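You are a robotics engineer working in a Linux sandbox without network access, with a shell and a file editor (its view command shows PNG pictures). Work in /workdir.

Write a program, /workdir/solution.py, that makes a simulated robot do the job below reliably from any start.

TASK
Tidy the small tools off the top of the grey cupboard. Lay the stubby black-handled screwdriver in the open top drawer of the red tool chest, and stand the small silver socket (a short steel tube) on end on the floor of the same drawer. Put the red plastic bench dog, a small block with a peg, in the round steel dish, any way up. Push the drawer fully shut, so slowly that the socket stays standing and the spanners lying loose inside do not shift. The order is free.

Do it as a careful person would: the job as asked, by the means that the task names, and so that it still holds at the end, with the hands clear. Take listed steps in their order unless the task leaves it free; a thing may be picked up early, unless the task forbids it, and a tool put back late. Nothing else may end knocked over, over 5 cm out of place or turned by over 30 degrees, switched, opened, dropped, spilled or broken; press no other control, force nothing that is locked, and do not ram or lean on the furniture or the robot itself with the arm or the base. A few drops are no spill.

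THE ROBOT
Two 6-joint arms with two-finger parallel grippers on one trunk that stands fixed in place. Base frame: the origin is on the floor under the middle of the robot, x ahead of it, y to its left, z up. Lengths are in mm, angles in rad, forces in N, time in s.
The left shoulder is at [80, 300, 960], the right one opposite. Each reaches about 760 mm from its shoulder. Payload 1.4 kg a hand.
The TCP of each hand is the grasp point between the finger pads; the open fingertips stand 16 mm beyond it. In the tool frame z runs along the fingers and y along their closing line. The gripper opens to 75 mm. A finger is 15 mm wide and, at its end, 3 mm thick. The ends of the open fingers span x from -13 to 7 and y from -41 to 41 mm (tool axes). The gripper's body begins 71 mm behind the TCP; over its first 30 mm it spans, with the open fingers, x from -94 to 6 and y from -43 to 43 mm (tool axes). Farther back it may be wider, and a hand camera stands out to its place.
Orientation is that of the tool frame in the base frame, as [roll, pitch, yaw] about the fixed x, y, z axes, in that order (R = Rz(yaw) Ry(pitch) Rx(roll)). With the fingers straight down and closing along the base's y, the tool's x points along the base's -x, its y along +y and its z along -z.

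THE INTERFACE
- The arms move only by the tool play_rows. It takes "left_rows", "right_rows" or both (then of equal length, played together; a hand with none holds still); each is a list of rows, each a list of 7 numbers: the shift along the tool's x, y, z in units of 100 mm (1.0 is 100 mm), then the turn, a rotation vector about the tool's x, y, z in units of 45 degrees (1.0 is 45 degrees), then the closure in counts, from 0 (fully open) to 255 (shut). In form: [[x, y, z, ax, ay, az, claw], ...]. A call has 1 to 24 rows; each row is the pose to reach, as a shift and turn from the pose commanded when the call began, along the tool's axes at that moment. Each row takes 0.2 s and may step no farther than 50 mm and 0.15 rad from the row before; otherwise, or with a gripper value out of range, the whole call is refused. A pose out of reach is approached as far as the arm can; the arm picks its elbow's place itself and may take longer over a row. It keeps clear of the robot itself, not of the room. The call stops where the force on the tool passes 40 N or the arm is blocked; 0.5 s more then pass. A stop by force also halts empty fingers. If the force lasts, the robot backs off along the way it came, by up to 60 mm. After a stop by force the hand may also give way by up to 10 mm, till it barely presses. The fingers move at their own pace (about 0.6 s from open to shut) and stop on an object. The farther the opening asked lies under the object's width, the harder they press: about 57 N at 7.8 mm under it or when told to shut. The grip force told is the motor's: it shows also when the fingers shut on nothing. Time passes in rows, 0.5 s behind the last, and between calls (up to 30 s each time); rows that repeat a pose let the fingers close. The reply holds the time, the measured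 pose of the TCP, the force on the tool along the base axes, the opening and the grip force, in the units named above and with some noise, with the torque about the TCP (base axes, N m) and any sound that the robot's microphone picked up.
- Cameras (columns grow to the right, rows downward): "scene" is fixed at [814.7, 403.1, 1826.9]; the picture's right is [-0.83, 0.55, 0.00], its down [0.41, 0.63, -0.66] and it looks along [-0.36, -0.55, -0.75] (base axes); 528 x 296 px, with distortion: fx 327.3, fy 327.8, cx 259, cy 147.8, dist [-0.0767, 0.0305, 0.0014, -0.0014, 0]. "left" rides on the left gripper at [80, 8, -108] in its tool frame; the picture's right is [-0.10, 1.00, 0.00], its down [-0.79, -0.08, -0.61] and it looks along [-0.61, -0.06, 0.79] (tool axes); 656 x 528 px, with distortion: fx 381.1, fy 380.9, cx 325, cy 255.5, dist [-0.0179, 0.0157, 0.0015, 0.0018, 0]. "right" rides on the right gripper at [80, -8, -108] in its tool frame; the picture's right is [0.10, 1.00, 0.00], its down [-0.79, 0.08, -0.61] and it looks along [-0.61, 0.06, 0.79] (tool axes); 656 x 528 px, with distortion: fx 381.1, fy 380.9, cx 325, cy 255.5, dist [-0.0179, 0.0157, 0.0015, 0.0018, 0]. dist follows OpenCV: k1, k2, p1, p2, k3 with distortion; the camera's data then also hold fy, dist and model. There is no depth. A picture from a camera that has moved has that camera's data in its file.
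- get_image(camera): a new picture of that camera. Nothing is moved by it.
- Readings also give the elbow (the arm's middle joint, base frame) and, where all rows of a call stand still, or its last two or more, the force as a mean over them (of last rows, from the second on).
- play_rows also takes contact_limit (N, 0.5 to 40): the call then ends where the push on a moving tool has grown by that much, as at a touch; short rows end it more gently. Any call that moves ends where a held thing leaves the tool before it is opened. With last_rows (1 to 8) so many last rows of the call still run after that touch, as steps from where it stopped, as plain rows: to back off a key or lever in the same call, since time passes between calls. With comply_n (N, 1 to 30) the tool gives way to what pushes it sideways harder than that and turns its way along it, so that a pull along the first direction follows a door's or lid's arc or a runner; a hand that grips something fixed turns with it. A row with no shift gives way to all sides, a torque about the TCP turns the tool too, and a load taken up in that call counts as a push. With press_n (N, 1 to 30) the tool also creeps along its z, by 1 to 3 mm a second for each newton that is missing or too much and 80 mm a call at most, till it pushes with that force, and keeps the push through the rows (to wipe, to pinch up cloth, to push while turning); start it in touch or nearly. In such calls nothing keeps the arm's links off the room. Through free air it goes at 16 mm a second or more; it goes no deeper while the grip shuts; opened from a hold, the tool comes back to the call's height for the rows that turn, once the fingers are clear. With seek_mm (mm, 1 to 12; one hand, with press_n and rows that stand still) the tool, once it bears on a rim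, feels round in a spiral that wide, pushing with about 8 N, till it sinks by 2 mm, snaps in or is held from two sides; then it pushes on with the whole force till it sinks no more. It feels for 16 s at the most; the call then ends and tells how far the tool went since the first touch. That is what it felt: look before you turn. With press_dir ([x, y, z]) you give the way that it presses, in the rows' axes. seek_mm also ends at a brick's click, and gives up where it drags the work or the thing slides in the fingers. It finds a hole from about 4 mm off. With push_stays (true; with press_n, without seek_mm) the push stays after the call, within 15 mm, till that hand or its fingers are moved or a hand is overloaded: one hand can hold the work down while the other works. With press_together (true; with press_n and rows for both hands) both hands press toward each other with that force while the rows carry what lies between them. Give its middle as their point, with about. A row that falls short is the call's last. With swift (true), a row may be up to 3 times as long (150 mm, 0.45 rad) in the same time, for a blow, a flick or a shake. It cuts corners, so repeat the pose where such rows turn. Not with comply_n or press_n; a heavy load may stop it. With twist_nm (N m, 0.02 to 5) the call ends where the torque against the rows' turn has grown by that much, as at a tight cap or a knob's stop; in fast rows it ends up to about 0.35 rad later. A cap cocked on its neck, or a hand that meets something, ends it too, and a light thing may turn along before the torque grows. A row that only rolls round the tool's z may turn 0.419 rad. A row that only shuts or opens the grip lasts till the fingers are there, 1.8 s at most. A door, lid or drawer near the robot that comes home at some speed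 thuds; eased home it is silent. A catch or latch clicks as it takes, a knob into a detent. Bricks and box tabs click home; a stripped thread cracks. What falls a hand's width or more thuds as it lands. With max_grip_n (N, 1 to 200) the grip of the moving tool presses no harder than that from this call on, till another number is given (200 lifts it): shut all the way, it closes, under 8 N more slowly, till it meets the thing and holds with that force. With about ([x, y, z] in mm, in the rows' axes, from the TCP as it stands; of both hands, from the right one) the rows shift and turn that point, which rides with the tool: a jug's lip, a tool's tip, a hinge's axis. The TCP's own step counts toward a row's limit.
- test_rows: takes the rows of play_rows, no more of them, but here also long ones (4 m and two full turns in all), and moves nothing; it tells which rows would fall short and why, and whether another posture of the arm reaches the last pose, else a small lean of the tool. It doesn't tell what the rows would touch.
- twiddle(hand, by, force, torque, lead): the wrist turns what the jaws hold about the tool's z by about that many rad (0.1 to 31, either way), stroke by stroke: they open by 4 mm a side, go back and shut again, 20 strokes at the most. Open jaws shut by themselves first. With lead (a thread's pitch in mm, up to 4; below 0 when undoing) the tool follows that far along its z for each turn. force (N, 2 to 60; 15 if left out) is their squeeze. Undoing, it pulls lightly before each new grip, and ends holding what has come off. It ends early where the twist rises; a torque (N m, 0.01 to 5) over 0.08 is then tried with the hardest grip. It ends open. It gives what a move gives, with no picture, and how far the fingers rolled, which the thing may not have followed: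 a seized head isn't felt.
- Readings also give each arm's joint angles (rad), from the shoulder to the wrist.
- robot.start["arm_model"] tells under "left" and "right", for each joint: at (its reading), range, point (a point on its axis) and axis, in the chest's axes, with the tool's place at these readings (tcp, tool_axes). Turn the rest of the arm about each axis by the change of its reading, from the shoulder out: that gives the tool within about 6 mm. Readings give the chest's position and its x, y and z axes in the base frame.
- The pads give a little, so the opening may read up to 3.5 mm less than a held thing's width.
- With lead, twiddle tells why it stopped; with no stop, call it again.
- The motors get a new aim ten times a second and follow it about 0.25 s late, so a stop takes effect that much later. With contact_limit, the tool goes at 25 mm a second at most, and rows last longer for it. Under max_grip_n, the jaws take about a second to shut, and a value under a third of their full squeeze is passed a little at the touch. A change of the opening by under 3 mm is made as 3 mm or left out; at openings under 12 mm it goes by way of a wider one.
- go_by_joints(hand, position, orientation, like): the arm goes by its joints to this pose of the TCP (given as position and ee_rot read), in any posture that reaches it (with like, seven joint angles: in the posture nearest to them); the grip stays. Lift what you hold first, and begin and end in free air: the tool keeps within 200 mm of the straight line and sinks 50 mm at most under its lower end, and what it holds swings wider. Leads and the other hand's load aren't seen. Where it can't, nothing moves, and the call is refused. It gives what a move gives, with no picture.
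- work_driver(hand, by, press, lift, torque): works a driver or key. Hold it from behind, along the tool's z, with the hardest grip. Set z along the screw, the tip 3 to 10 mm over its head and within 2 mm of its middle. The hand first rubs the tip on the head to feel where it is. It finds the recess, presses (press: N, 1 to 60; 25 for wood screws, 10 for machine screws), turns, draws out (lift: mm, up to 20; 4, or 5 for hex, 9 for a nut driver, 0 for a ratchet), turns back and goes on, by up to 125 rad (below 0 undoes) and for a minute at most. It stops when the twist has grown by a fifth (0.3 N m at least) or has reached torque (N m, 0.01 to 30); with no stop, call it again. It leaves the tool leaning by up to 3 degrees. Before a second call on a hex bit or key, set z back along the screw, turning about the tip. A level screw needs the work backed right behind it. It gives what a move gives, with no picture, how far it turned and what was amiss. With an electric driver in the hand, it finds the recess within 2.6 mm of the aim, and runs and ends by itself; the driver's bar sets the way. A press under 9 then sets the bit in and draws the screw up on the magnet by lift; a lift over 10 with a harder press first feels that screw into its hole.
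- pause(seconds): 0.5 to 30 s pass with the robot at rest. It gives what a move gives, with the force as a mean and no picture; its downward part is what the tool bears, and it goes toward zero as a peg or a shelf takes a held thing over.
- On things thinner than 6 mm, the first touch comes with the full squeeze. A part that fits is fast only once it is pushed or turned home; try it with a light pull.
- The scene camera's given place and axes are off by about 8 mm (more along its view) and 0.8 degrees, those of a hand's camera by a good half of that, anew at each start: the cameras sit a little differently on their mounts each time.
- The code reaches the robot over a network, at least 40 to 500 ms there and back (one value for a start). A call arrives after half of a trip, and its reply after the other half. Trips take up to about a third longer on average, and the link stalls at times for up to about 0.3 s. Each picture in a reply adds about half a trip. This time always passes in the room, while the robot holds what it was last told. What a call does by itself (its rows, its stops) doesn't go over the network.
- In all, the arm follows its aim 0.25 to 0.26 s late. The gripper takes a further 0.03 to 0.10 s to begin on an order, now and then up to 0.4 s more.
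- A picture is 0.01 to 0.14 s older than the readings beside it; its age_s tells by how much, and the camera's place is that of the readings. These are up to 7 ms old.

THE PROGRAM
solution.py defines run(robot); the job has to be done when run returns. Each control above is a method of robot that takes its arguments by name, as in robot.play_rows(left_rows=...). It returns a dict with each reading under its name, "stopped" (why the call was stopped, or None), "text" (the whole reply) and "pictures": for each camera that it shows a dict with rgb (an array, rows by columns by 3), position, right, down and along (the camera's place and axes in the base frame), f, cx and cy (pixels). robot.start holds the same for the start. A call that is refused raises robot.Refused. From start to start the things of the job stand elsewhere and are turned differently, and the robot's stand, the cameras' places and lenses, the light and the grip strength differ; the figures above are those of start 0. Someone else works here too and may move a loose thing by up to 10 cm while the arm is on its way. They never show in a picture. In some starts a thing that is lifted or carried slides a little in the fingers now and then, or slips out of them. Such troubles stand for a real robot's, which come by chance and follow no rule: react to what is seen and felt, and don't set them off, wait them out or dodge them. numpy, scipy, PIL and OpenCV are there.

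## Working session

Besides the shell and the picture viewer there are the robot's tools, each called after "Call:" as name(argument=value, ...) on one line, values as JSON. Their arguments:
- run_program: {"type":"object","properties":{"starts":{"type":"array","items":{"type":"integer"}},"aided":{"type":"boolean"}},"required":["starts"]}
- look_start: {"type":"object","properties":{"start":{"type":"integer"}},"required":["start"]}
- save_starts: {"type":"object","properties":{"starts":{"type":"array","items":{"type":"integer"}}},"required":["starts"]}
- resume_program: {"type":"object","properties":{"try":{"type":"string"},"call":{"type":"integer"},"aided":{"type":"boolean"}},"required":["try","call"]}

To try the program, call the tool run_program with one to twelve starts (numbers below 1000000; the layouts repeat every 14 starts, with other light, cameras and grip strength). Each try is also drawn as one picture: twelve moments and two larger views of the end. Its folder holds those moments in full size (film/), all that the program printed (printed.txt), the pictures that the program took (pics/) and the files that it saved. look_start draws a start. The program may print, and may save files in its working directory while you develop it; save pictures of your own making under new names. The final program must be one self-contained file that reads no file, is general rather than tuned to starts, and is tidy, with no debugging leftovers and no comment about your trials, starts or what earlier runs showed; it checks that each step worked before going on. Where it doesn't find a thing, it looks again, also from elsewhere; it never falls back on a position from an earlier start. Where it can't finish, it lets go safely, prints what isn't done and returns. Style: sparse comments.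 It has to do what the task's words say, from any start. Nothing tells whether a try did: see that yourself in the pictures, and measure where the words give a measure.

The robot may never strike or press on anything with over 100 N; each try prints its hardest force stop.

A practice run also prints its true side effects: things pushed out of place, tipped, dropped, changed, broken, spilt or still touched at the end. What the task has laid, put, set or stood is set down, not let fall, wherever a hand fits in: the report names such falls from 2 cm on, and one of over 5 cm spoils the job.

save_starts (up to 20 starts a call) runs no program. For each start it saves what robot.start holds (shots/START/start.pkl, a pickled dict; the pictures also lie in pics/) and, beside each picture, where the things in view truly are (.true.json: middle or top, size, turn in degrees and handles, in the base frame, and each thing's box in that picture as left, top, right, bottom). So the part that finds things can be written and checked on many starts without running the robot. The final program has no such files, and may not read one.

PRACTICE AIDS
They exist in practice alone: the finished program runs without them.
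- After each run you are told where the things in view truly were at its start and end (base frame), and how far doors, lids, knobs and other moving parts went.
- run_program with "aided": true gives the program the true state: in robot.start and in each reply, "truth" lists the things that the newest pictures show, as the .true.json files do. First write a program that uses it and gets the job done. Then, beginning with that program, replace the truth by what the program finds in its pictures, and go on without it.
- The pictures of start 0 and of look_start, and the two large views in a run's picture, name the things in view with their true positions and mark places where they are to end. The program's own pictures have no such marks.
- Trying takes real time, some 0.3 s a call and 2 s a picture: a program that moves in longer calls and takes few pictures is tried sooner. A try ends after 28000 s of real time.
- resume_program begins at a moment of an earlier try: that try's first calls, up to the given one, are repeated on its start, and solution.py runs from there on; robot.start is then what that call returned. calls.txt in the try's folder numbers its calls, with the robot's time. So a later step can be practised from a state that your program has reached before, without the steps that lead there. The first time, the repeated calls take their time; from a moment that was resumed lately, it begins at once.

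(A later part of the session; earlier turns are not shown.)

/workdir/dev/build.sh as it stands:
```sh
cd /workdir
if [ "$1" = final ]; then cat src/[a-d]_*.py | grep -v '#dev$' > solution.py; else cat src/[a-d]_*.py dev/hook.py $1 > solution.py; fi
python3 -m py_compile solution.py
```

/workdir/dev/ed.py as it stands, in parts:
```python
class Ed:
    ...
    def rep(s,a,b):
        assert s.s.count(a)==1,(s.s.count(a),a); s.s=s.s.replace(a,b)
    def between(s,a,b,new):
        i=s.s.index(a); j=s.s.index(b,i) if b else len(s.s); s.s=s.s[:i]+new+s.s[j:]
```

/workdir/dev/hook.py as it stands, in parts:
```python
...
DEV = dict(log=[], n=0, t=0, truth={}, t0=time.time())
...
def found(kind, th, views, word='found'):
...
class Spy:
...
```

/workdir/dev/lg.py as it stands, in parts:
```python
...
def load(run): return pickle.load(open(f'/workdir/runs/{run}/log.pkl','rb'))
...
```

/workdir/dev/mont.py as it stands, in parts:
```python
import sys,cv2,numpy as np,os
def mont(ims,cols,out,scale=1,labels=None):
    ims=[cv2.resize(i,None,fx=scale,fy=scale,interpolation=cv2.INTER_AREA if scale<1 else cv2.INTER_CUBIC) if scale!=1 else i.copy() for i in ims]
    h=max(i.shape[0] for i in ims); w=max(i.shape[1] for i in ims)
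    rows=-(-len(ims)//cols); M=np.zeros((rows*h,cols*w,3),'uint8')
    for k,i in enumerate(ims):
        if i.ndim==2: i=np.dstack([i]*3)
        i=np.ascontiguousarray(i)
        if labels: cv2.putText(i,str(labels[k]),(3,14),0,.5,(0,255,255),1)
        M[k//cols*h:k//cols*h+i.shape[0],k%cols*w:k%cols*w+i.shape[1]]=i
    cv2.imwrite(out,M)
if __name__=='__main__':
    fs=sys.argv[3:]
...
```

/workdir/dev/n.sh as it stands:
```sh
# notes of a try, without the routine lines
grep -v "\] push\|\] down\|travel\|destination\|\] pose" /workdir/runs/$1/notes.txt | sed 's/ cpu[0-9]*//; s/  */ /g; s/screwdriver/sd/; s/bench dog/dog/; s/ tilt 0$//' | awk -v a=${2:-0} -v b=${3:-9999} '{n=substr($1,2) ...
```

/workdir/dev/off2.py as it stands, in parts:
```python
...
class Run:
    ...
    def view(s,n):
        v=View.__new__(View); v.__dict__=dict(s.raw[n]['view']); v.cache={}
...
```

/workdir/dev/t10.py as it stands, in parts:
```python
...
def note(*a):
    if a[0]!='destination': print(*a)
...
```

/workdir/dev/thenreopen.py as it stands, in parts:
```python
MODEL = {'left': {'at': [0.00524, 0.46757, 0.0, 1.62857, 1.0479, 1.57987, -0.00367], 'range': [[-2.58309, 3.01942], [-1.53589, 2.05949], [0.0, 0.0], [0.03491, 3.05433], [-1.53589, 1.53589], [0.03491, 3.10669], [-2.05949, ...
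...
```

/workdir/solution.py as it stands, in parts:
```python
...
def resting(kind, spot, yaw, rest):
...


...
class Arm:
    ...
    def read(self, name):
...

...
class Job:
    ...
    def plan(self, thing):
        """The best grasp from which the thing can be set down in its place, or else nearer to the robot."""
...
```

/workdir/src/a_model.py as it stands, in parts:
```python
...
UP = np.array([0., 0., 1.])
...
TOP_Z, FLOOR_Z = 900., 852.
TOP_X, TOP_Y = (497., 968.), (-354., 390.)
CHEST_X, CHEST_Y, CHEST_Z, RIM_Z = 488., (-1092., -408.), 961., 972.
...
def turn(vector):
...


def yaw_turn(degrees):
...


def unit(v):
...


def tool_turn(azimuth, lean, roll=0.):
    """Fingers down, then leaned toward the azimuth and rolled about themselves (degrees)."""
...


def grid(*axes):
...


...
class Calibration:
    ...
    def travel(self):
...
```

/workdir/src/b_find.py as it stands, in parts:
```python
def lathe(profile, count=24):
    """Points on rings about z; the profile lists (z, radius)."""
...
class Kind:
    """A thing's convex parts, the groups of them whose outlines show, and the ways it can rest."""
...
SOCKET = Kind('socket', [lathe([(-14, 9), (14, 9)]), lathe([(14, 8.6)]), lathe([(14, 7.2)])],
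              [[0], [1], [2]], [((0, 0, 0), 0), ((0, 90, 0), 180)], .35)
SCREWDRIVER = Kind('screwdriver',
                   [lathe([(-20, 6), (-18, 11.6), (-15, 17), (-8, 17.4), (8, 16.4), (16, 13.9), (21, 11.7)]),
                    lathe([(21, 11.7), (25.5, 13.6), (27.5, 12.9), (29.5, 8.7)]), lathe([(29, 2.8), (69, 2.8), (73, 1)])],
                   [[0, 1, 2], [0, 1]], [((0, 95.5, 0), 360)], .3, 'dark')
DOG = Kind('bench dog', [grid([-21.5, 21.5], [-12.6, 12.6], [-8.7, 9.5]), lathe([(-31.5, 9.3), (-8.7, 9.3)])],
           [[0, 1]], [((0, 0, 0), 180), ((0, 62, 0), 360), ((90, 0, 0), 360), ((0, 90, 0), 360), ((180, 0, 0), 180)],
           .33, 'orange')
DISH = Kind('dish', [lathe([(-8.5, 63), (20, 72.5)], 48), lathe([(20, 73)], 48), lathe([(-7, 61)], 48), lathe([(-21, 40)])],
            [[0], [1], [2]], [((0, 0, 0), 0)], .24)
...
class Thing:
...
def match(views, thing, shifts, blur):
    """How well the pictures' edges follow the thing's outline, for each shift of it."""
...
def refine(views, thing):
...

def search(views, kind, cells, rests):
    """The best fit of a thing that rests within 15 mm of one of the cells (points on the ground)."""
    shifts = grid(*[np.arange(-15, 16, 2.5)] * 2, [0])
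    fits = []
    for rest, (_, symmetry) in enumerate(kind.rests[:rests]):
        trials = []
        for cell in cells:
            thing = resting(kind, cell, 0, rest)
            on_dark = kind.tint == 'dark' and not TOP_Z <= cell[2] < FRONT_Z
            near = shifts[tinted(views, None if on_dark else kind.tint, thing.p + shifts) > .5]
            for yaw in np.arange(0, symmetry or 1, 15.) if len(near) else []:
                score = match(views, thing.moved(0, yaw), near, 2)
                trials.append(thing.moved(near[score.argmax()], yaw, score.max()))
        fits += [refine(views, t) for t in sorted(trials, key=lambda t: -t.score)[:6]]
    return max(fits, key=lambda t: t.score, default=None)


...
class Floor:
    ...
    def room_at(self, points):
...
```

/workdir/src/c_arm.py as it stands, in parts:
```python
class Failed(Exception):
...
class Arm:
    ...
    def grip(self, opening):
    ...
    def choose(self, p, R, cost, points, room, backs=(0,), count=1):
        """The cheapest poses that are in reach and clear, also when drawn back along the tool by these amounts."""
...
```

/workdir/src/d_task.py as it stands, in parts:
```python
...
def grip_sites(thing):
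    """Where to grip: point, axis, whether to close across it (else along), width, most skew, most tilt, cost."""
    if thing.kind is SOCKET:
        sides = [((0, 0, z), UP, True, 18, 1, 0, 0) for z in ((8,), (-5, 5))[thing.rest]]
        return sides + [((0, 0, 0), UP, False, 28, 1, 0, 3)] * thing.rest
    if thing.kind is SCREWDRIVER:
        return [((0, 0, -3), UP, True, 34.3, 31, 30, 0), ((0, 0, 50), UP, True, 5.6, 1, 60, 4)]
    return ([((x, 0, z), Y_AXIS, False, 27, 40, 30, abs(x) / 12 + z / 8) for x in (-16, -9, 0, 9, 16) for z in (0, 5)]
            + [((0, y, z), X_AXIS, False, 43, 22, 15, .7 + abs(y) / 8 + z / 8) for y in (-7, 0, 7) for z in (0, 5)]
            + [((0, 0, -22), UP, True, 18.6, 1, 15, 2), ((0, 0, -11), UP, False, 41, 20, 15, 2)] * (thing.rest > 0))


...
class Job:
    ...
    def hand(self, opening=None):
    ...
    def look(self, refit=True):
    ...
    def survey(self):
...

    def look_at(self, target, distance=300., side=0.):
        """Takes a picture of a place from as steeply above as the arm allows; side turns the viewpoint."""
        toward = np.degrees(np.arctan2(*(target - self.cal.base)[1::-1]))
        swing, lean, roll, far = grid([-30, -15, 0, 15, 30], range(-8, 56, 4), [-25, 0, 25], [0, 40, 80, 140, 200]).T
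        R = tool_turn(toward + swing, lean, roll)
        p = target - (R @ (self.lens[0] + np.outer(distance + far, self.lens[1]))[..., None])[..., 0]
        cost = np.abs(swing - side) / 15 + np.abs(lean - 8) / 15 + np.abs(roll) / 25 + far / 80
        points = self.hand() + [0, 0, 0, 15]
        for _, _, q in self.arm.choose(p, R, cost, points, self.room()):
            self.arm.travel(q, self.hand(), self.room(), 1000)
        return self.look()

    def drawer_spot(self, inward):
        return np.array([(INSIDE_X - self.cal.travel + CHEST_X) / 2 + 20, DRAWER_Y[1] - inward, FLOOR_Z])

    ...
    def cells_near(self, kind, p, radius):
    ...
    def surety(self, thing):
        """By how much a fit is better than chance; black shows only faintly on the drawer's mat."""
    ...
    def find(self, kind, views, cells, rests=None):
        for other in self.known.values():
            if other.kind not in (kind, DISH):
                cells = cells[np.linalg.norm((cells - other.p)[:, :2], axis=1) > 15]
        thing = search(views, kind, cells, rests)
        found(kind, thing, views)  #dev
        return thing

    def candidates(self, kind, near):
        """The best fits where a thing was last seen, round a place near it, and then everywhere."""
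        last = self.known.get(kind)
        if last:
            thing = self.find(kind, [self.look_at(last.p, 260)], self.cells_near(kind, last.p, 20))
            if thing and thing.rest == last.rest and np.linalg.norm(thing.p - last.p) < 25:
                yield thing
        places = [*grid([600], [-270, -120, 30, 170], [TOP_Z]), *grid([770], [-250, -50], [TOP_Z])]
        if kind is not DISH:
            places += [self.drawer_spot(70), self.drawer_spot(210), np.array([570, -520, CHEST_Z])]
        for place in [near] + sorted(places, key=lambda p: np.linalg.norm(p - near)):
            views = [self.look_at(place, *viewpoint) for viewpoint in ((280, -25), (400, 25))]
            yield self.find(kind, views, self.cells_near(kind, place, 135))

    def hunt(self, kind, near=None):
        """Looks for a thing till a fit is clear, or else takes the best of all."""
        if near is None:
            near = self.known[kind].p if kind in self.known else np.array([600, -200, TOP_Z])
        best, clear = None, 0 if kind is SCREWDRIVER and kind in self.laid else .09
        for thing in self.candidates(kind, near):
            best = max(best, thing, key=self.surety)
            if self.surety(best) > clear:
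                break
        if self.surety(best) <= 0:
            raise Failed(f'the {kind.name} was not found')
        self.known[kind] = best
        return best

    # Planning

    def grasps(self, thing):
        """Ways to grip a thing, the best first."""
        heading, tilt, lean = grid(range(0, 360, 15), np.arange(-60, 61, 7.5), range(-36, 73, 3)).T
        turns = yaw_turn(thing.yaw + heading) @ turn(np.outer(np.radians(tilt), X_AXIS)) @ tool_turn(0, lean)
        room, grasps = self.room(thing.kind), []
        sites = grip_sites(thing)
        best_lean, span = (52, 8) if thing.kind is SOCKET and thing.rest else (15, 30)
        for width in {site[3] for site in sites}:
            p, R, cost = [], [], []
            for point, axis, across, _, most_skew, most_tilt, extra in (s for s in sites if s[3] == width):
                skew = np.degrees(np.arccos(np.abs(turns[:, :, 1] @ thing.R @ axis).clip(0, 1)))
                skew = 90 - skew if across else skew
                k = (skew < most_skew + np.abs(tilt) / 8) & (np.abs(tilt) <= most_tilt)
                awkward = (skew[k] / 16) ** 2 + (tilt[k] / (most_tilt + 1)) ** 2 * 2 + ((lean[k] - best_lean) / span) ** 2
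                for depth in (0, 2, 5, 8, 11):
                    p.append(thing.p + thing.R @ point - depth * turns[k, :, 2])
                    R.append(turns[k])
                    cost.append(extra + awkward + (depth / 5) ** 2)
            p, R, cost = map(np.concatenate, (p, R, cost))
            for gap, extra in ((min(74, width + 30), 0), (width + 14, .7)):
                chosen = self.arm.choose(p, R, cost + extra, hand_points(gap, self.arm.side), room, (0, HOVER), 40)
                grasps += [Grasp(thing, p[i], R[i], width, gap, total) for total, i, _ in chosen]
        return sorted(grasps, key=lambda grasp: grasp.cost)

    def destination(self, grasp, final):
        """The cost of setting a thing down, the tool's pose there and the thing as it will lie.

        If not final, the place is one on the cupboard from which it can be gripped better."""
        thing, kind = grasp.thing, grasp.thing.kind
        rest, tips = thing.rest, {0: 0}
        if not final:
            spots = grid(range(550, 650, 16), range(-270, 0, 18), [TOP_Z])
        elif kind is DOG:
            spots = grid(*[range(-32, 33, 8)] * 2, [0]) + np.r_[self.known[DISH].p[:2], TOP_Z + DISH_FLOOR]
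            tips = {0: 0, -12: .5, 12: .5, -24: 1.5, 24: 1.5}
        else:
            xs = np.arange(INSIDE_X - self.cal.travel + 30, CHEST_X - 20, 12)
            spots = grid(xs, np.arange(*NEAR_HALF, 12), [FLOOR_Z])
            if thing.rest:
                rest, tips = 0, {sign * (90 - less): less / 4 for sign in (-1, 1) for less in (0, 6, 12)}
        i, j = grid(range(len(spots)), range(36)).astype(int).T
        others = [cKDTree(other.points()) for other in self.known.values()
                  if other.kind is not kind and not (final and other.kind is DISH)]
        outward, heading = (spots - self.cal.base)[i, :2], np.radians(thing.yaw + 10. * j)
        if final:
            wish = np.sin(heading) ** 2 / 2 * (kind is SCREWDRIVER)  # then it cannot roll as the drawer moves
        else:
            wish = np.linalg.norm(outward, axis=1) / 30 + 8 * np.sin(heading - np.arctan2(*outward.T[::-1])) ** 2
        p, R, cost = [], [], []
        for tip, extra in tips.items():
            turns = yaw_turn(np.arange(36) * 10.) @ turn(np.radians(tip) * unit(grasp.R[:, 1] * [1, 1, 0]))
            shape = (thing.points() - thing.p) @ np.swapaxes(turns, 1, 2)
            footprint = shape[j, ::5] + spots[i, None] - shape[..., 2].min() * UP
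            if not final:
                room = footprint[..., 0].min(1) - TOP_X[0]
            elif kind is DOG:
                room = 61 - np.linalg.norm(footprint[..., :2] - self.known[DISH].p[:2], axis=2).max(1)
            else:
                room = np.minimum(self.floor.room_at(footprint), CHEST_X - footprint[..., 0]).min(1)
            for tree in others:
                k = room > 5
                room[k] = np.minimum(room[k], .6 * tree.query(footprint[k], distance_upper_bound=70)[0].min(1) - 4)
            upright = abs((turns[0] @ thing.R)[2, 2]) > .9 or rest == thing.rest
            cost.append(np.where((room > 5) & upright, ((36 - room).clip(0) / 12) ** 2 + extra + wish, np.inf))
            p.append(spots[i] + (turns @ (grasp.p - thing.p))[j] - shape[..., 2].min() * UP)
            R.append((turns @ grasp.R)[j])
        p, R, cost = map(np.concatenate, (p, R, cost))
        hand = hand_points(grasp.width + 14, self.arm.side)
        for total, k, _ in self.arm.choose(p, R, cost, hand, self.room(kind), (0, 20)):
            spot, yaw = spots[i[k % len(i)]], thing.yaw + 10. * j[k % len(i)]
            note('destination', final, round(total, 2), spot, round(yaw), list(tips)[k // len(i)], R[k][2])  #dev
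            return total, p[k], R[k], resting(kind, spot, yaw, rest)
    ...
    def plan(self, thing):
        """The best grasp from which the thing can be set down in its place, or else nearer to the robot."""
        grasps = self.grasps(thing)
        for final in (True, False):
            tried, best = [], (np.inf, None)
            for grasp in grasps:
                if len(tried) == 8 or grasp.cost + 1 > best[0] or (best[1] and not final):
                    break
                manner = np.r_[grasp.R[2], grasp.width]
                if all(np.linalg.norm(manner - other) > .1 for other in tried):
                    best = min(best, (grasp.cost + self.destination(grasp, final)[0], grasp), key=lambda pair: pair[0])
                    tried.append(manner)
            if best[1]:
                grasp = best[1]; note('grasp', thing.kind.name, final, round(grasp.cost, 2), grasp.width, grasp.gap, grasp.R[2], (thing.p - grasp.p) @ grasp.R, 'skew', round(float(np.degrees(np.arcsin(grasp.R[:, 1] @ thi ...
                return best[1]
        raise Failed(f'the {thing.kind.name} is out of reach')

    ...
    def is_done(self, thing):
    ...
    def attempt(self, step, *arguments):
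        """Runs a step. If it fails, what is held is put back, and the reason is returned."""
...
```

View /tmp/m.png

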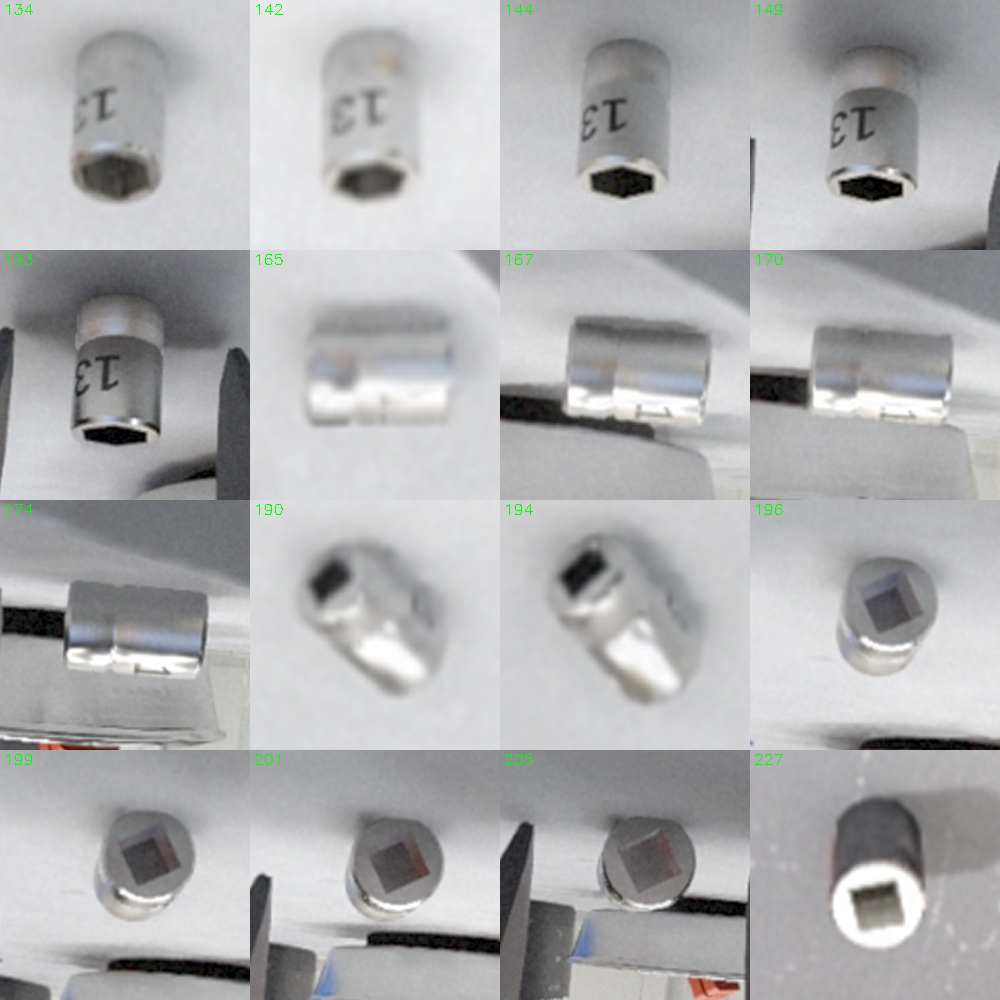

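```bash
cd /workdir && cat > dev/t21.py <<'E'
from off2 import *
import re,os
HOLES = [Kind(name, [lathe([(14, radius)], sides)], [[0]], [((0, 0, 0), 360 / sides)], 0)
         for name, sides, radius in (('hexagon', 6, 7.7), ('square', 4, 6.9))]
def ends(view, socket, blur=.8):
    R = socket.R * np.sign((view.p - socket.p) @ socket.R[:, 2])
    shifts = grid(*[np.arange(-2, 2.1, .4)] * 2, [0]) @ view.R.T
    scores = []
    for kind in HOLES:
        hole = Thing(kind, socket.p); best=0
        for spin in np.arange(0, kind.rests[0][1], 7.5):
            hole.R = R @ yaw_turn(spin)
            best=max(best, match([view], hole, shifts, blur).max())
        scores.append(best)
    return scores
for name in sorted(os.listdir('/workdir/runs')):
    if name[:3] not in ('015','016','017'): continue
    r=Run(name); out=[]
    for l in open(f'/workdir/runs/{name}/notes.txt'):
        m=re.match(r'\[(\d+) .*\] (found|track) socket ([\d.]+) \[(.*?)\] yaw (-?\d+) rest (\d)',l)
        if not m or float(m[3])<.36: continue
        n=int(m[1])
        if n not in r.raw or n<17: continue
        th=Thing(SOCKET,np.array(m[4].split(),float),float(m[5]),int(m[6])); v=r.view(n)
        h,s=ends(v,th); d=v.p-th.p
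        if m[2]=='found' or th.rest or n%3==0: out.append(f'{n}:{np.linalg.norm(d):.0f}/{abs(unit(d)@th.R[:,2]):.1f} {h-s:+.2f}')
    print(name,' '.join(out))
E
cd dev && python3 t21.py
```

```text
015_start18 108:172/0.7 +0.15 115:137/0.6 +0.39 137:215/0.9 +0.06
015_start22 137:170/0.7 +0.15 137:171/0.7 +0.16 144:130/0.6 +0.38 144:131/0.6 +0.40 168:210/0.9 +0.12
015_start6 
016_start11 86:258/0.7 +0.01 90:257/0.7 +0.05 94:248/0.7 +0.26 96:182/0.7 +0.23 99:169/0.7 +0.21 105:138/0.6 +0.29 127:253/0.9 +0.17
016_start22 127:246/0.8 +0.13 131:303/0.6 +0.27 138:149/0.5 +0.28 160:247/0.9 +0.20
016_start6 101:257/0.7 +0.18 108:158/0.5 +0.24 131:261/0.9 +0.16
016_start7 86:263/0.8 +0.28 93:163/0.7 +0.37 120:258/0.9 +0.09
017_start29 85:242/0.8 +0.26 87:175/0.7 +0.17 90:163/0.7 +0.16 96:134/0.6 +0.27 118:253/0.9 +0.15
017_start30 189:260/0.8 +0.18 198:147/0.7 +0.32 220:257/0.9 +0.21
017_start31 121:247/0.8 +0.16 123:175/0.8 +0.24 126:163/0.8 +0.27 132:133/0.7 +0.29 154:249/0.9 +0.18
017_start32 85:257/0.8 +0.16 87:190/0.8 +0.29 90:176/0.7 +0.22 96:146/0.7 +0.29 117:263/0.8 +0.13 121:403/0.7 +0.07 125:371/0.8 +0.16 129:425/0.7 +0.02
017_start33 84:255/0.8 +0.16 88:399/0.6 +0.16 90:185/0.8 +0.24 93:176/0.8 +0.26 99:143/0.7 +0.30 120:255/0.8 +0.10
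017_start37 115:258/0.7 +0.18 119:392/0.7 +0.14 126:151/0.6 +0.29 151:250/0.9 +0.09
017_start38 134:269/0.6 +0.25 142:423/0.6 +0.12 144:191/0.5 +0.20 147:179/0.5 +0.19 153:145/0.4 +0.13 165:422/0.1 -0.06 167:192/0.1 +0.01 170:185/0.1 +0.01 172:167/0.1 +0.01 174:156/0.1 -0.02 176:148/0.1 -0.01 190:430/0.5 +0.02 194:371/0.6 -0.04 196:183/1.0 -0.08 199:177/1.0 -0.05 201:160/1.0 +0.01 203:152/1.0 +0.02 205:148/1.0 -0.00 207:146/1.0 +0.01 227:268/0.9 -0.09
017_start41 88:252/0.7 +0.25 90:183/0.6 +0.33 93:169/0.5 +0.27 99:134/0.4 +0.23 117:258/0.9 +0.28
```

```bash
cd /workdir && cat > dev/t21.py <<'E'
from off2 import *
import re,os
S=[]
for name in sorted(os.listdir('/workdir/runs')):
    if name[:3] not in ('015','016','017'): continue
    r=Run(name); out=[]
    for l in open(f'/workdir/runs/{name}/notes.txt'):
        m=re.match(r'\[(\d+) .*\] (found|track) socket ([\d.]+) \[(.*?)\] yaw (-?\d+) rest (\d)',l)
        if not m or float(m[3])<.36: continue
        n=int(m[1])
        if n not in r.raw or n<17: continue
        th=Thing(SOCKET,np.array(m[4].split(),float),float(m[5]),int(m[6])); v=r.view(n); d=v.p-th.p
        if np.linalg.norm(d)<280 and abs(unit(d)@th.R[:,2])>.55: S.append((name[4:],n,v,th,name.endswith('38') and n>180))
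def ends(view, socket, blur, rh, rs, w):
    HOLES = [Kind(name, [lathe([(14, radius)], sides)], [[0]], [((0, 0, 0), 360 / sides)], 0)
         for name, sides, radius in (('hexagon', 6, rh), ('square', 4, rs))]
    R = socket.R * np.sign((view.p - socket.p) @ socket.R[:, 2])
    shifts = grid(*[np.linspace(-w, w, 9)] * 2, [0]) @ view.R.T
    scores = []
    for kind in HOLES:
        hole = Thing(kind, socket.p); best=0
        for spin in np.arange(0, kind.rests[0][1], 7.5):
            hole.R = R @ yaw_turn(spin)
            best=max(best, match([view], hole, shifts, blur).max())
        scores.append(best)
    return scores
sq=np.array([s[4] for s in S]); np.set_printoptions(precision=2)
for blur,rh,rs,w in [(.8,7.7,6.9,2),(.8,7.7,6.9,1.2),(.8,7.4,6.9,1.2),(.8,7.4,7.2,1.2),(.8,7.1,7.2,1.2),(.8,7.4,7.5,1.2),(1.2,7.4,7.2,1.2),(.6,7.4,7.2,1.2)]:
    a=np.array([ends(s[2],s[3],blur,rh,rs,w) for s in S]); d=a[:,0]-a[:,1]
    print(blur,rh,rs,w,'hex',np.sort(d[~sq])[:5],a[~sq].mean(0),'sq',d[sq],a[sq].mean(0))
E
cd dev && python3 t21.py
```

```text
0.8 7.7 6.9 2 hex [0.01 0.05 0.06 0.09 0.09] [0.53 0.29] sq [-0.08 -0.06  0.01  0.02  0.    0.   -0.09] [0.35 0.37]
0.8 7.7 6.9 1.2 hex [0.07 0.08 0.09 0.12 0.13] [0.53 0.27] sq [-0.13 -0.14 -0.09 -0.1  -0.14 -0.1  -0.1 ] [0.26 0.38]
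0.8 7.4 6.9 1.2 hex [0.06 0.08 0.1  0.1  0.1 ] [0.53 0.27] sq [-0.14 -0.13 -0.09 -0.08 -0.1  -0.1  -0.1 ] [0.27 0.38]
0.8 7.4 7.2 1.2 hex [0.06 0.07 0.1  0.11 0.11] [0.53 0.29] sq [-0.04 -0.02 -0.02 -0.01 -0.02  0.   -0.07] [0.27 0.3 ]
0.8 7.1 7.2 1.2 hex [0.04 0.04 0.04 0.05 0.05] [0.5  0.29] sq [-0.06 -0.02  0.02  0.01 -0.01  0.03 -0.07] [0.28 0.3 ]
0.8 7.4 7.5 1.2 hex [0.06 0.06 0.09 0.1  0.1 ] [0.53 0.3 ] sq [ 0.01  0.01 -0.03 -0.02 -0.01  0.02 -0.02] [0.27 0.28]
1.2 7.4 7.2 1.2 hex [0.07 0.08 0.09 0.1  0.1 ] [0.54 0.32] sq [-0.05 -0.07 -0.06 -0.03 -0.05 -0.03 -0.04] [0.29 0.34]
0.6 7.4 7.2 1.2 hex [0.05 0.07 0.09 0.1  0.1 ] [0.51 0.26] sq [-0.03  0.01 -0.01 -0.01 -0.02  0.02 -0.07] [0.26 0.28]
```

```bash
cd /workdir/dev && sed -i 's/^for blur,rh,rs,w in .*/for blur,rh,rs,w in [(.8,7.6,6.7,1.2),(.8,7.6,6.5,1.2),(.8,7.6,6.7,.8),(1.2,7.6,6.7,1.2),(1.2,7.6,6.7,.8),(.8,7.6,6.3,1.)]:/' t21.py && python3 t21.py
```

```text
0.8 7.6 6.7 1.2 hex [0.07 0.09 0.11 0.12 0.13] [0.53 0.27] sq [-0.17 -0.19 -0.14 -0.17 -0.18 -0.19 -0.11] [0.26 0.43]
0.8 7.6 6.5 1.2 hex [0.07 0.09 0.12 0.12 0.14] [0.53 0.26] sq [-0.18 -0.21 -0.17 -0.19 -0.21 -0.23 -0.12] [0.26 0.45]
0.8 7.6 6.7 0.8 hex [0.03 0.07 0.08 0.11 0.16] [0.53 0.24] sq [-0.26 -0.24 -0.17 -0.18 -0.22 -0.22 -0.17] [0.22 0.43]
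1.2 7.6 6.7 1.2 hex [0.06 0.09 0.1  0.1  0.11] [0.55 0.3 ] sq [-0.13 -0.18 -0.13 -0.12 -0.19 -0.16 -0.08] [0.29 0.43]
1.2 7.6 6.7 0.8 hex [0.05 0.06 0.06 0.07 0.15] [0.55 0.28] sq [-0.2  -0.21 -0.17 -0.19 -0.22 -0.21 -0.11] [0.25 0.44]
0.8 7.6 6.3 1.0 hex [0.05 0.09 0.1  0.13 0.17] [0.53 0.23] sq [-0.22 -0.23 -0.2  -0.22 -0.21 -0.23 -0.15] [0.24 0.45]
```

```bash
cd /workdir && cat dev/ed.py && cat dev/t10.py && python3 - <<'E'
import sys; sys.path.insert(0,'dev')
from ed import Ed
with Ed('b_find.py') as e:
    e.rep('''def search(views, kind, cells, rests):
    """The best fit of a thing that rests within 15 mm of one of the cells (points on the ground)."""''',
'''def right_way_round(view, socket):
    """The socket with its own z toward its hexagon, told from the hole in the end that shows."""
    sign = np.sign((view.p - socket.p) @ socket.R[:, 2])
    shifts, best = grid(*[np.linspace(-1.1, 1.1, 9)] * 2, [0]) @ view.R.T, {}
    for kind, spin in itertools.product((HEXAGON, SQUARE), np.arange(0, 90, 7.5)):
        hole = Thing(kind, socket.p)
        hole.R = sign * socket.R @ yaw_turn(spin)
        best[kind] = max(best.get(kind, 0), match([view], hole, shifts, .8).max())
    note('ends', round(best[HEXAGON], 2), round(best[SQUARE], 2), sign, round(np.linalg.norm(view.p - socket.p)), unit(view.p - socket.p) @ socket.R[:, 2])  #dev
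    if (best[HEXAGON] > best[SQUARE] - .04) == (sign > 0):
        return socket
    return Thing(SOCKET, socket.p, socket.yaw + 180, 2 - socket.rest, socket.ground, socket.score)


def search(views, kind, cells, rests):
    """The best fit of a thing that rests within 15 mm of one of the cells (points on the ground)."""''')
    e.rep('''[[0], [1], [2]], [((0, 0, 0), 0), ((0, 90, 0), 180)], .35)
''','''[[0], [1], [2]], [((0, 0, 0), 0), ((0, 90, 0), 180), ((180, 0, 0), 0)], .35)
HEXAGON, SQUARE = (Kind('hole', [lathe([(14, radius)], sides)], [[0]], SOCKET.rests[:0] or [((0, 0, 0), 0)], 0)
                   for sides, radius in ((6, 7.6), (4, 6.5)))
'''.replace("SOCKET.rests[:0] or ",""))
with Ed('d_task.py') as e:
    e.rep("for z in ((8,), (-5, 5))[thing.rest]]\n        return sides + [((0, 0, 0), UP, False, 28, 1, 0, 3)] * thing.rest",
          "for z in ((8,), (-5, 5), (-8,))[thing.rest]]\n        return sides + [((0, 0, 0), UP, False, 28, 1, 0, 1)] * (thing.rest == 1)")
    e.between("    def look_at(self","    def drawer_spot",'''    def look_at(self, target, distance=300., side=0., axis=None):
        """Takes a picture of a place from steeply above, or else along an axis; side turns the viewpoint."""
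        toward = np.degrees(np.arctan2(*(target - self.cal.base)[1::-1]))
        swings = range(-30, 31, 15) if axis is None else range(-90, 91, 15)
        swing, lean, roll, far = grid(swings, range(-8, 56, 4), [-25, 0, 25], [0, 40, 80, 140, 200]).T
        R = tool_turn(toward + swing, lean, roll)
        p = target - (R @ (self.lens[0] + np.outer(distance + far, self.lens[1]))[..., None])[..., 0]
        if axis is None:
            cost = np.abs(swing - side) / 15 + np.abs(lean - 8) / 15
        else:
            cost = np.abs(swing) / 60 + 12 * (1 - np.abs(R @ self.lens[1] @ axis))
        points = self.hand() + [0, 0, 0, 15]
        for _, _, q in self.arm.choose(p, R, cost + np.abs(roll) / 25 + far / 80, points, self.room()):
            self.arm.travel(q, self.hand(), self.room(), 1000)
        return self.look()

''')
    e.rep("thing = search(views, kind, cells, rests)","thing = search(views, kind, cells, rests or (2 if kind is SOCKET else None))")
    e.between("    def candidates(self","        places = [*grid",'''    def candidates(self, kind, near):
        """The best fits where a thing was last seen, round a place near it, and then everywhere."""
        last = self.known.get(kind)
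        if last:
            thing = self.find(kind, [self.look_at(last.p, 260)], self.cells_near(kind, last.p, 20))
            if self.expected(thing):
                yield thing
''')
    e.between("    def hunt(self","    # Planning",'''    def expected(self, thing):
        last = thing and self.known.get(thing.kind)
        if last and thing.kind in self.laid - {SOCKET} and self.is_done(thing):
            return True
        return bool(last) and thing.rest == last.rest and np.linalg.norm(thing.p - last.p) < 25

    def hunt(self, kind, near=None):
        """Looks for a thing till a fit is clear, or else takes the best of all."""
        if near is None:
            near = self.known[kind].p if kind in self.known else np.array([600, -200, TOP_Z])
        best = None
        for thing in self.candidates(kind, near):
            best = max(best, thing, key=self.surety)
            if self.surety(best) > (.02 if self.expected(best) else .09):
                break
        if self.surety(best) <= 0:
            raise Failed(f'the {kind.name} was not found')
        if kind is SOCKET and (best.rest or not self.expected(best)):
            view = self.look_at(best.p, 190, axis=best.R[:, 2])
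            best = right_way_round(view, refine([view], best))
            found(kind, best, [view], 'turned')  #dev
        self.known[kind] = best
        return best

''')
    e.rep('''    def grasps(self, thing):
        """Ways to grip a thing, the best first."""''','''    def grasps(self, thing, tipping):
        """Ways to grip a thing, the best first; to tip it afterwards, the hand has to lean well."""''')
    e.rep("(52, 8) if thing.kind is SOCKET and thing.rest else (15, 30)","(52, 8) if tipping else (15, 30)")
    e.rep('''            spots = grid(range(550, 650, 16), range(-270, 0, 18), [TOP_Z])
''','''            spots = grid(range(550, 650, 16), range(-270, 0, 18), [TOP_Z])
            if kind is SOCKET and rest == 2:
                rest, tips = 1, {sign * tip: (90 - tip) / 15 for sign in (-1, 1) for tip in (60, 75)}
''')
    e.between("        outward, heading = (spots","            for tree in others:",'''        outward = (spots - self.cal.base)[i, :2]
        p, R, cost = [], [], []
        for tip, extra in tips.items():
            turns = yaw_turn(np.arange(36) * 10.) @ turn(np.radians(tip) * unit(grasp.R[:, 1] * [1, 1, 0]))
            shape = (thing.points() - thing.p) @ np.swapaxes(turns, 1, 2)
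            footprint = shape[j, ::5] + spots[i, None] - shape[..., 2].min() * UP
            length = (turns @ (yaw_turn(thing.yaw)[:, 0] if kind is DOG else thing.R[:, 2]))[j]
            if not final:
                room = footprint[..., 0].min(1) - TOP_X[0]
                away = (length[:, :2] * unit(outward)).sum(1)
                wish = np.linalg.norm(outward, axis=1) / 30 + (6 + 6 * away if kind is SOCKET else 8 - 8 * away ** 2)
            elif kind is DOG:
                room, wish = 61 - np.linalg.norm(footprint[..., :2] - self.known[DISH].p[:2], axis=2).max(1), 0
            else:
                room = np.minimum(self.floor.room_at(footprint), CHEST_X - footprint[..., 0]).min(1)
                # Lying along the drawer's way, the screwdriver cannot roll as it moves.
                wish = length[:, 1] ** 2 / 2 if kind is SCREWDRIVER else np.where(length[:, 2] > .9, 0, np.inf)
''')
    e.rep('''            upright = abs((turns[0] @ thing.R)[2, 2]) > .9 or rest == thing.rest
            cost.append(np.where((room > 5) & upright, (''','''            cost.append(np.where(room > 5, (''')
    e.between("        grasps = self.grasps(thing)\n","            if best[1]:",'''        socket = thing.kind is SOCKET
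        for final in (True, False)[socket and thing.rest == 2:]:
            tried, best = [], (np.inf, None)
            for grasp in self.grasps(thing, socket and thing.rest == (1 if final else 2)):
                if len(tried) == 8 or grasp.cost + (1 if final else 17) > best[0]:
                    break
                manner = np.r_[grasp.R[2], grasp.width, socket * thing.R[:, 2] @ grasp.R]
                if all(np.linalg.norm(manner - other) > .1 for other in tried):
                    best = min(best, (grasp.cost + self.destination(grasp, final)[0], grasp), key=lambda pair: pair[0])
                    tried.append(manner)
''')
E
```

```text
class Ed:
    def __init__(s,f): s.f='/workdir/src/'+f; s.s=open(s.f).read()
    def __enter__(s): return s
    def __exit__(s,e,*a):
        if not e: open(s.f,'w').write(s.s)
    def rep(s,a,b):
        assert s.s.count(a)==1,(s.s.count(a),a); s.s=s.s.replace(a,b)
    def between(s,a,b,new):
        i=s.s.index(a); j=s.s.index(b,i) if b else len(s.s); s.s=s.s[:i]+new+s.s[j:]
import sys,time,glob,pickle
sys.path.insert(0,'/workdir/dev'); import cam as _cam
exec(open('/workdir/solution.py').read())
def note(*a):
    if a[0]!='destination': print(*a)
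L=_cam.load('006_start15')
class Rb: start=L[0]
job=Job(Rb); job.cal.x[14]=250
class Fl:
    points=np.zeros((0,3))
    def room_at(s,p): return np.minimum(np.minimum(p[...,0]-258,-450-p[...,1]),p[...,1]+686).clip(0)
job.floor=Fl(); job.known[DISH]=Thing(DISH,np.array([610,60,921.]))
T=lambda k,x,y,yaw,rest=0: resting(k,np.array([x,y,900.]),yaw,rest)
for th in (T(SOCKET,540,-200,0),T(SOCKET,560,-200,10,1),T(SOCKET,560,-200,100,1),T(SOCKET,640,-200,55,1),T(SOCKET,680,-200,100,1),T(SCREWDRIVER,650,-200,100),T(SCREWDRIVER,720,-200,100),T(SCREWDRIVER,720,-200,55),T(SCREWDRIVER,650,-200,10),T(DOG,756,-67,-156),T(DOG,704,-25,30,1),T(DOG,660,-105,30,1),T(DOG,660,-105,100,2)):
    t=time.time(); print(th.kind.name,th.p,th.yaw,th.rest,end=' -> ')
    try: job.plan(th)
    except Failed as e: print(e)
```

```bash
cd /workdir && sh dev/build.sh && cat > dev/t22.py <<'E'
import sys,time,glob,pickle
sys.path.insert(0,'/workdir/dev'); import cam as _cam
exec(open('/workdir/solution.py').read())
def note(*a): pass
L=_cam.load('006_start15')
class Rb: start=L[0]
job=Job(Rb); job.cal.x[14]=250
class Fl:
    points=np.zeros((0,3))
    def room_at(s,p): return np.minimum(np.minimum(p[...,0]-258,-450-p[...,1]),p[...,1]+686).clip(0)
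job.floor=Fl(); job.known[DISH]=Thing(DISH,np.array([610,60,921.]))
T=lambda k,x,y,yaw,rest=0: resting(k,np.array([x,y,900.]),yaw,rest)
cases=[(x,y,yaw,1) for x,y in ((560,-200),(660,-150)) for yaw in range(10,360,45)]+[(560,-200,0,2),(680,-150,0,2)]
for x,y,yaw,rest in cases[int(sys.argv[1])::2]:
    th=T(SOCKET,x,y,yaw,rest); t=time.time(); s=f'{x} {y} yaw {yaw} rest {rest}:'
    try:
        for k in range(4):
            g=job.plan(th); c,p,R,new=job.destination(g,True)
            s+=f' [w{g.width} c{g.cost:.1f} lean {np.degrees(np.arccos(-g.R[2,2])):.0f}'
            if new: s+=f' FINAL {c:.1f}]'; break
            c,p,R,new=job.destination(g,False); z=R@g.R.T@th.R[:,2]
            th=T(SOCKET,*new.p[:2],np.degrees(np.arctan2(z[1],z[0])),1); s+=f' -> {th.p[:2]} yaw {th.yaw:.0f} c{c:.1f}]'
    except Failed as e: s+=str(e)
    print(s,f'{time.time()-t:.0f}s')
E
export OMP_NUM_THREADS=1 OPENBLAS_NUM_THREADS=1; python3 dev/t22.py 0 > /tmp/a & python3 dev/t22.py 1 > /tmp/b; wait; cat /tmp/a /tmp/b | sort -k1,1n -k4,4n
```

```text
560 -200 yaw 0 rest 2: [w18 c0.1 lean 51 -> [ 550. -270.] yaw 75 c27.0] [w28 c6.2 lean 15 -> [ 550. -270.] yaw 155 c20.2] [w18 c7.0 lean 60 FINAL 2.7] 52s
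560 -200 yaw 10 rest 1: [w18 c5.3 lean 18 -> [ 550. -270.] yaw 70 c27.9] [w28 c6.2 lean 15 -> [ 550. -270.] yaw 150 c20.4] [w18 c7.1 lean 60 FINAL 2.7] 66s
560 -200 yaw 55 rest 1: [w28 c6.9 lean 21 -> [ 550. -270.] yaw 165 c20.1] [w18 c6.9 lean 60 FINAL 2.7] 55s
560 -200 yaw 100 rest 1: [w28 c6.3 lean 18 -> [ 550. -270.] yaw 160 c20.0] [w18 c7.0 lean 60 FINAL 2.7] 49s
560 -200 yaw 145 rest 1: [w18 c7.3 lean 60 FINAL 2.7] 44s
560 -200 yaw 190 rest 1: [w18 c6.5 lean 60 FINAL 2.7] 41s
560 -200 yaw 235 rest 1: [w18 c6.5 lean 54 FINAL 0.6] 4s
560 -200 yaw 280 rest 1: [w28 c6.3 lean 18 -> [ 550. -270.] yaw -150 c20.1] [w18 c7.0 lean 60 FINAL 2.7] 48s
560 -200 yaw 325 rest 1: [w28 c6.8 lean 21 -> [ 550. -270.] yaw -155 c20.0] [w18 c6.9 lean 60 FINAL 2.7] 59s
660 -150 yaw 10 rest 1: [w18 c6.9 lean 42 -> [ 550. -234.] yaw -70 c27.9] [w28 c6.2 lean 15 -> [ 550. -270.] yaw -150 c20.2] [w18 c7.0 lean 60 FINAL 2.7] 57s
660 -150 yaw 55 rest 1: [w28 c10.0 lean 54 -> [ 550. -216.] yaw 175 c20.9] [w18 c6.8 lean 60 FINAL 2.7] 47s
660 -150 yaw 100 rest 1: [w28 c7.9 lean 42 -> [ 550. -216.] yaw 170 c21.1] [w18 c6.9 lean 60 FINAL 2.7] 44s
660 -150 yaw 145 rest 1: [w18 c7.3 lean 54 FINAL 0.6] 4s
660 -150 yaw 190 rest 1: [w18 c5.9 lean 51 FINAL 3.7] 20s
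660 -150 yaw 235 rest 1: [w18 c6.5 lean 51 FINAL 2.0] 8s
660 -150 yaw 280 rest 1: [w28 c7.9 lean 42 -> [ 550. -252.] yaw -160 c20.8] [w18 c6.8 lean 60 FINAL 2.7] 43s
660 -150 yaw 325 rest 1: [w28 c9.0 lean 51 -> [ 550. -270.] yaw -165 c20.7] [w18 c6.7 lean 60 FINAL 2.7] 44s
680 -150 yaw 0 rest 2: [w18 c0.0 lean 51 -> [ 550. -270.] yaw 75 c27.0] [w28 c6.2 lean 15 -> [ 550. -270.] yaw 155 c20.2] [w18 c7.0 lean 60 FINAL 2.7] 49s
```

```bash
cd /workdir && sed -n 184,192p runs/017_start38/calls.txt | cut -c1-100; (head -1 dev/thenreopen.py; cat <<'E'
_init = Spy.__init__
def _init2(s, robot):
    _init(s, robot); s.start = dict(robot.start, arm_model=MODEL); DEV['log'][0]['arm_model'] = MODEL
Spy.__init__ = _init2
def _run(robot):
    job = Job(robot); job.arm.grip(75); job.survey(); print(job.attempt(job.tidy, SOCKET))
E
) > dev/onlysock.py; sh dev/build.sh dev/onlysock.py
```

```text
184 398.0 s play_rows
185 399.4 s play_rows
186 400.4 s go_by_joints
187 403.5 s play_rows
188 403.9 s get_image
189 408.2 s play_rows
190 408.5 s get_image
191 415.7 s play_rows
192 416.0 s get_image
```

Call:
resume_program(try="017_start38", call=189, aided=true)

```text
start 38: the program ran to its end; ended at 680 s after 67 calls; force stops 0; side effects: socket tipped; thirteen millimetre socket was let fall 4 cm into its place; picture: runs/018_start38/film.png
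truly, at the start (base frame, mm): thirteen millimetre socket middle [601.0, -107.0, 914.0], turned -28.0 degrees; top tool chest drawer inside top [459.0, -750.0, 852.0], turned -90.0 degrees; stubby screwdriver middle [695.0, -252.0, 916.0], turned 165.0 degrees; bench dog middle [701.0, -44.0, 920.0], turned -139.0 degrees; steel parts dish middle [634.0, 114.0, 921.0], turned 5.0 degrees; top tool chest drawer middle [369.0, -750.0, 872.0], slid to 250.0 (shut 0.0, open 375.0); ten millimetre spanner middle [458.0, -583.0, 855.0], turned 108.0 degrees; measuring jug middle [638.0, 317.0, 972.0], turned -120.0 degrees; twelve millimetre spanner middle [409.0, -700.0, 856.0], turned -179.0 degrees; shop towel middle [677.0, -601.0, 961.0], its own corners [[814.0, -446.0, 961.0], [533.0, -463.0, 961.0], [545.0, -747.0, 962.0], [826.0, -730.0, 961.0]], 100% lying open; left cupboard door middle [507.0, 195.0, 470.0], turned to 0.0 degrees (shut 0.0, open 105.0); motor oil bottle middle [828.0, 300.0, 1011.0], turned -90.0 degrees
truly, at the end (base frame, mm): thirteen millimetre socket middle [585.0, -168.0, 908.0], turned 158.0 degrees; top tool chest drawer inside top [459.0, -750.0, 852.0], turned -90.0 degrees; stubby screwdriver middle [381.0, -608.0, 869.0], turned 132.0 degrees; steel parts dish middle [634.0, 114.0, 921.0], turned 5.0 degrees; top tool chest drawer middle [369.0, -750.0, 872.0], slid to 250.0 (shut 0.0, open 375.0); ten millimetre spanner middle [458.0, -583.0, 855.0], turned 108.0 degrees; measuring jug middle [638.0, 317.0, 972.0], turned -120.0 degrees; funnel middle [820.0, 128.0, 962.0], turned 180.0 degrees; bottom third parts cabinet drawer middle [863.0, -188.0, 1229.0], slid to 0.0 (shut 0.0, open 125.0); bottom second parts cabinet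 drawer middle [863.0, -91.0, 1229.0], slid to 0.0 (shut 0.0, open 125.0); bottom right parts cabinet drawer middle [863.0, -285.0, 1229.0], slid to 0.0 (shut 0.0, open 125.0); left cupboard door middle [507.0, 195.0, 470.0], turned to 0.0 degrees (shut 0.0, open 105.0); bottom left parts cabinet drawer middle [863.0, 6.0, 1229.0], slid to 0.0 (shut 0.0, open 125.0); motor oil bottle middle [828.0, 300.0, 1011.0], turned -90.0 degrees
truly, parts that move: top tool chest drawer slides from 0 (shut) to 375 (open) mm: 250 at the start, 250 to 250 on the way, 250 at the end; left cupboard door turns from 0 (shut) to 105 (open) degrees: 0 at the start, 0 to 0 on the way, 0 at the end; second tool chest drawer slides from 0 (shut) to 375 (open) mm: 0 at the start, 0 to 0 on the way, 0 at the end; bottom right parts cabinet drawer slides from 0 (shut) to 125 (open) mm: 0 at the start, 0 to 0 on the way, 0 at the end; bottom third parts cabinet drawer slides from 0 (shut) to 125 (open) mm: 0 at the start, 0 to 0 on the way, 0 at the end; bottom second parts cabinet drawer slides from 0 (shut) to 125 (open) mm: 0 at the start, 0 to 0 on the way, 0 at the end; third right parts cabinet drawer slides from 0 (shut) to 125 (open) mm: 0 at the start, 0 to 0 on the way, 0 at the end; third third parts cabinet drawer slides from 0 (shut) to 125 (open) mm: 0 at the start, 0 to 0 on the way, 0 at the end
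the socket did not get to its place
```

```bash
cd /workdir; sh dev/n.sh 018_start38 0 999 200
```

```text
[13 429s] located 0.3973752169088549 135.23951603017002 256.92725456962404 [ 0.06 0.23 -0.07 -1.19 0.47 1.68 0.42 -0. 0.09 -0.05 -0.44 -7.12 -0.85 3.68 250.4 ]
[17 439s] found dish 0.41 [631.1 108.6 922.3] yaw 0 rest 0 err [-2.9 -5.4 1.3]
[17 439s] found dog 0.27 [639.7 153.7 931.5] yaw 116 rest 0 err [ 22.7 30.7 -10.5] tilt 61
[17 439s] found sd 0.32 [571.8 101.7 916.7] yaw 307 rest 0 err [206.1 689.4 45.2]
[17 439s] found socket 0.24 [744.8 266.6 913.3] yaw 0 rest 0 err [159.8 434.6 5.3] tilt 90
[21 458s] found socket 0.50 [ 584. -169.4 908. ] yaw 71 rest 1 err [-1. -1.4 -0. ] tilt 90
[23 466s] ends 0.29 0.39 -1.0 200 -0.9359866206278282
[23 466s] turned socket 0.35 [ 580.8 -172.7 910.2] yaw 67 rest 1 err [-4.2 -4.7 2.2] tilt 90
[23 466s] grasp socket False 6.41 28 58 [-0.5 0. -0.87] [ 0. -0. 8.] skew 90
[25 484s] track socket 0.31 [ 581.7 -167.2 904.6] yaw 67 rest 1 err [-3.3 0.8 -3.4] tilt 90
[27 489s] found socket 0.45 [ 583.8 -170.1 908. ] yaw 71 rest 1 err [-1.2 -2.1 -0. ] tilt 90
[29 494s] ends 0.33 0.39 -1.0 200 -0.9396275339489586
[29 494s] turned socket 0.34 [ 582.3 -169. 910.1] yaw 69 rest 1 err [-2.7 -1. 2.1] tilt 90
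[29 494s] grasp socket False 6.45 28 58 [-0.5 0. -0.87] [-0. -0. 8.] skew 90
[31 512s] track socket 0.33 [ 582. -167.2 907.6] yaw 69 rest 1 err [-3. 0.8 -0.4] tilt 90
[33 516s] found socket 0.46 [ 583.2 -169.9 908. ] yaw 72 rest 1 err [-1.8 -1.9 -0. ] tilt 90
[35 521s] ends 0.3 0.39 -1.0 202 -0.9401579328798466
[35 521s] turned socket 0.35 [ 582.7 -167.5 909.5] yaw 69 rest 1 err [-2.3 0.5 1.5] tilt 90
[35 521s] grasp socket False 6.98 28 58 [-0.5 0. -0.87] [-0. -0. 8.] skew 90
[37 538s] track socket 0.28 [ 582.8 -167.6 906.8] yaw 69 rest 1 err [-2.2 0.4 -1.2] tilt 90
[39 543s] found socket 0.47 [ 582.7 -169.9 908. ] yaw 72 rest 1 err [-2.3 -1.9 -0. ] tilt 90
[41 548s] ends 0.31 0.41 -1.0 202 -0.9409913001954157
[41 548s] turned socket 0.36 [ 584.2 -167.3 908.6] yaw 69 rest 1 err [-0.8 0.7 0.6] tilt 90
[41 548s] grasp socket False 7.78 28 58 [-0.5 0. -0.87] [-0. -0. 8.] skew 90
[43 565s] track socket 0.29 [ 582.6 -167.5 903.9] yaw 69 rest 1 err [-2.4 0.5 -4.1] tilt 90
[45 569s] found socket 0.46 [ 585.1 -169.4 906.6] yaw 70 rest 1 err [ 0.1 -1.4 -1.4] tilt 90
[47 574s] ends 0.3 0.4 -1.0 201 -0.943547065029877
[47 574s] turned socket 0.35 [ 583.6 -166.2 908.4] yaw 69 rest 1 err [-1.4 1.8 0.4] tilt 90
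[47 574s] grasp socket False 8.65 28 58 [-0.59 0. -0.81] [ 0. -0. 11.] skew 90
[49 593s] track socket 0.40 [ 583.3 -169.4 905.7] yaw 69 rest 1 err [-1.7 -1.4 -2.3] tilt 90
[51 597s] found socket 0.46 [ 583.1 -169.9 908. ] yaw 72 rest 1 err [-1.9 -1.9 -0. ] tilt 90
[53 602s] ends 0.25 0.42 -1.0 198 -0.9435989002158937
[53 602s] turned socket 0.35 [ 580.4 -169.7 910.1] yaw 67 rest 1 err [-4.6 -1.7 2.1] tilt 90
[53 602s] grasp socket False 6.47 28 58 [-0.5 0. -0.87] [ 0. -0. 8.] skew 90
[55 622s] track socket 0.30 [ 580.3 -168. 907.8] yaw 67 rest 1 err [-4.7 0. -0.2] tilt 90
[57 627s] found socket 0.46 [ 584.4 -169.4 907. ] yaw 72 rest 1 err [-0.6 -1.4 -1. ] tilt 90
[59 632s] ends 0.28 0.38 -1.0 202 -0.9360539987900762
[59 632s] turned socket 0.34 [ 583.5 -166.3 908.6] yaw 69 rest 1 err [-1.5 1.7 0.6] tilt 90
[59 632s] grasp socket False 7.85 28 58 [-0.5 0. -0.87] [-0. -0. 8.] skew 90
[61 650s] track socket 0.32 [ 582. -167.7 904.2] yaw 69 rest 1 err [-3. 0.3 -3.8] tilt 90
[63 654s] found socket 0.47 [ 582.7 -169.9 908.2] yaw 72 rest 1 err [-2.3 -1.9 0.2] tilt 90
[65 659s] ends 0.26 0.41 -1.0 197 -0.9395852193374918
[65 659s] turned socket 0.36 [ 581.3 -171.8 910. ] yaw 67 rest 1 err [-3.7 -3.8 2. ] tilt 90
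[65 659s] grasp socket False 6.59 28 58 [-0.5 0. -0.87] [ 0. -0. 8.] skew 90
[67 679s] track socket 0.27 [ 580.9 -168. 904.9] yaw 67 rest 1 err [-4.1 0. -3.1] tilt 90
[67 679s] FAILED the socket did not get to its place
[67 679s] end
```

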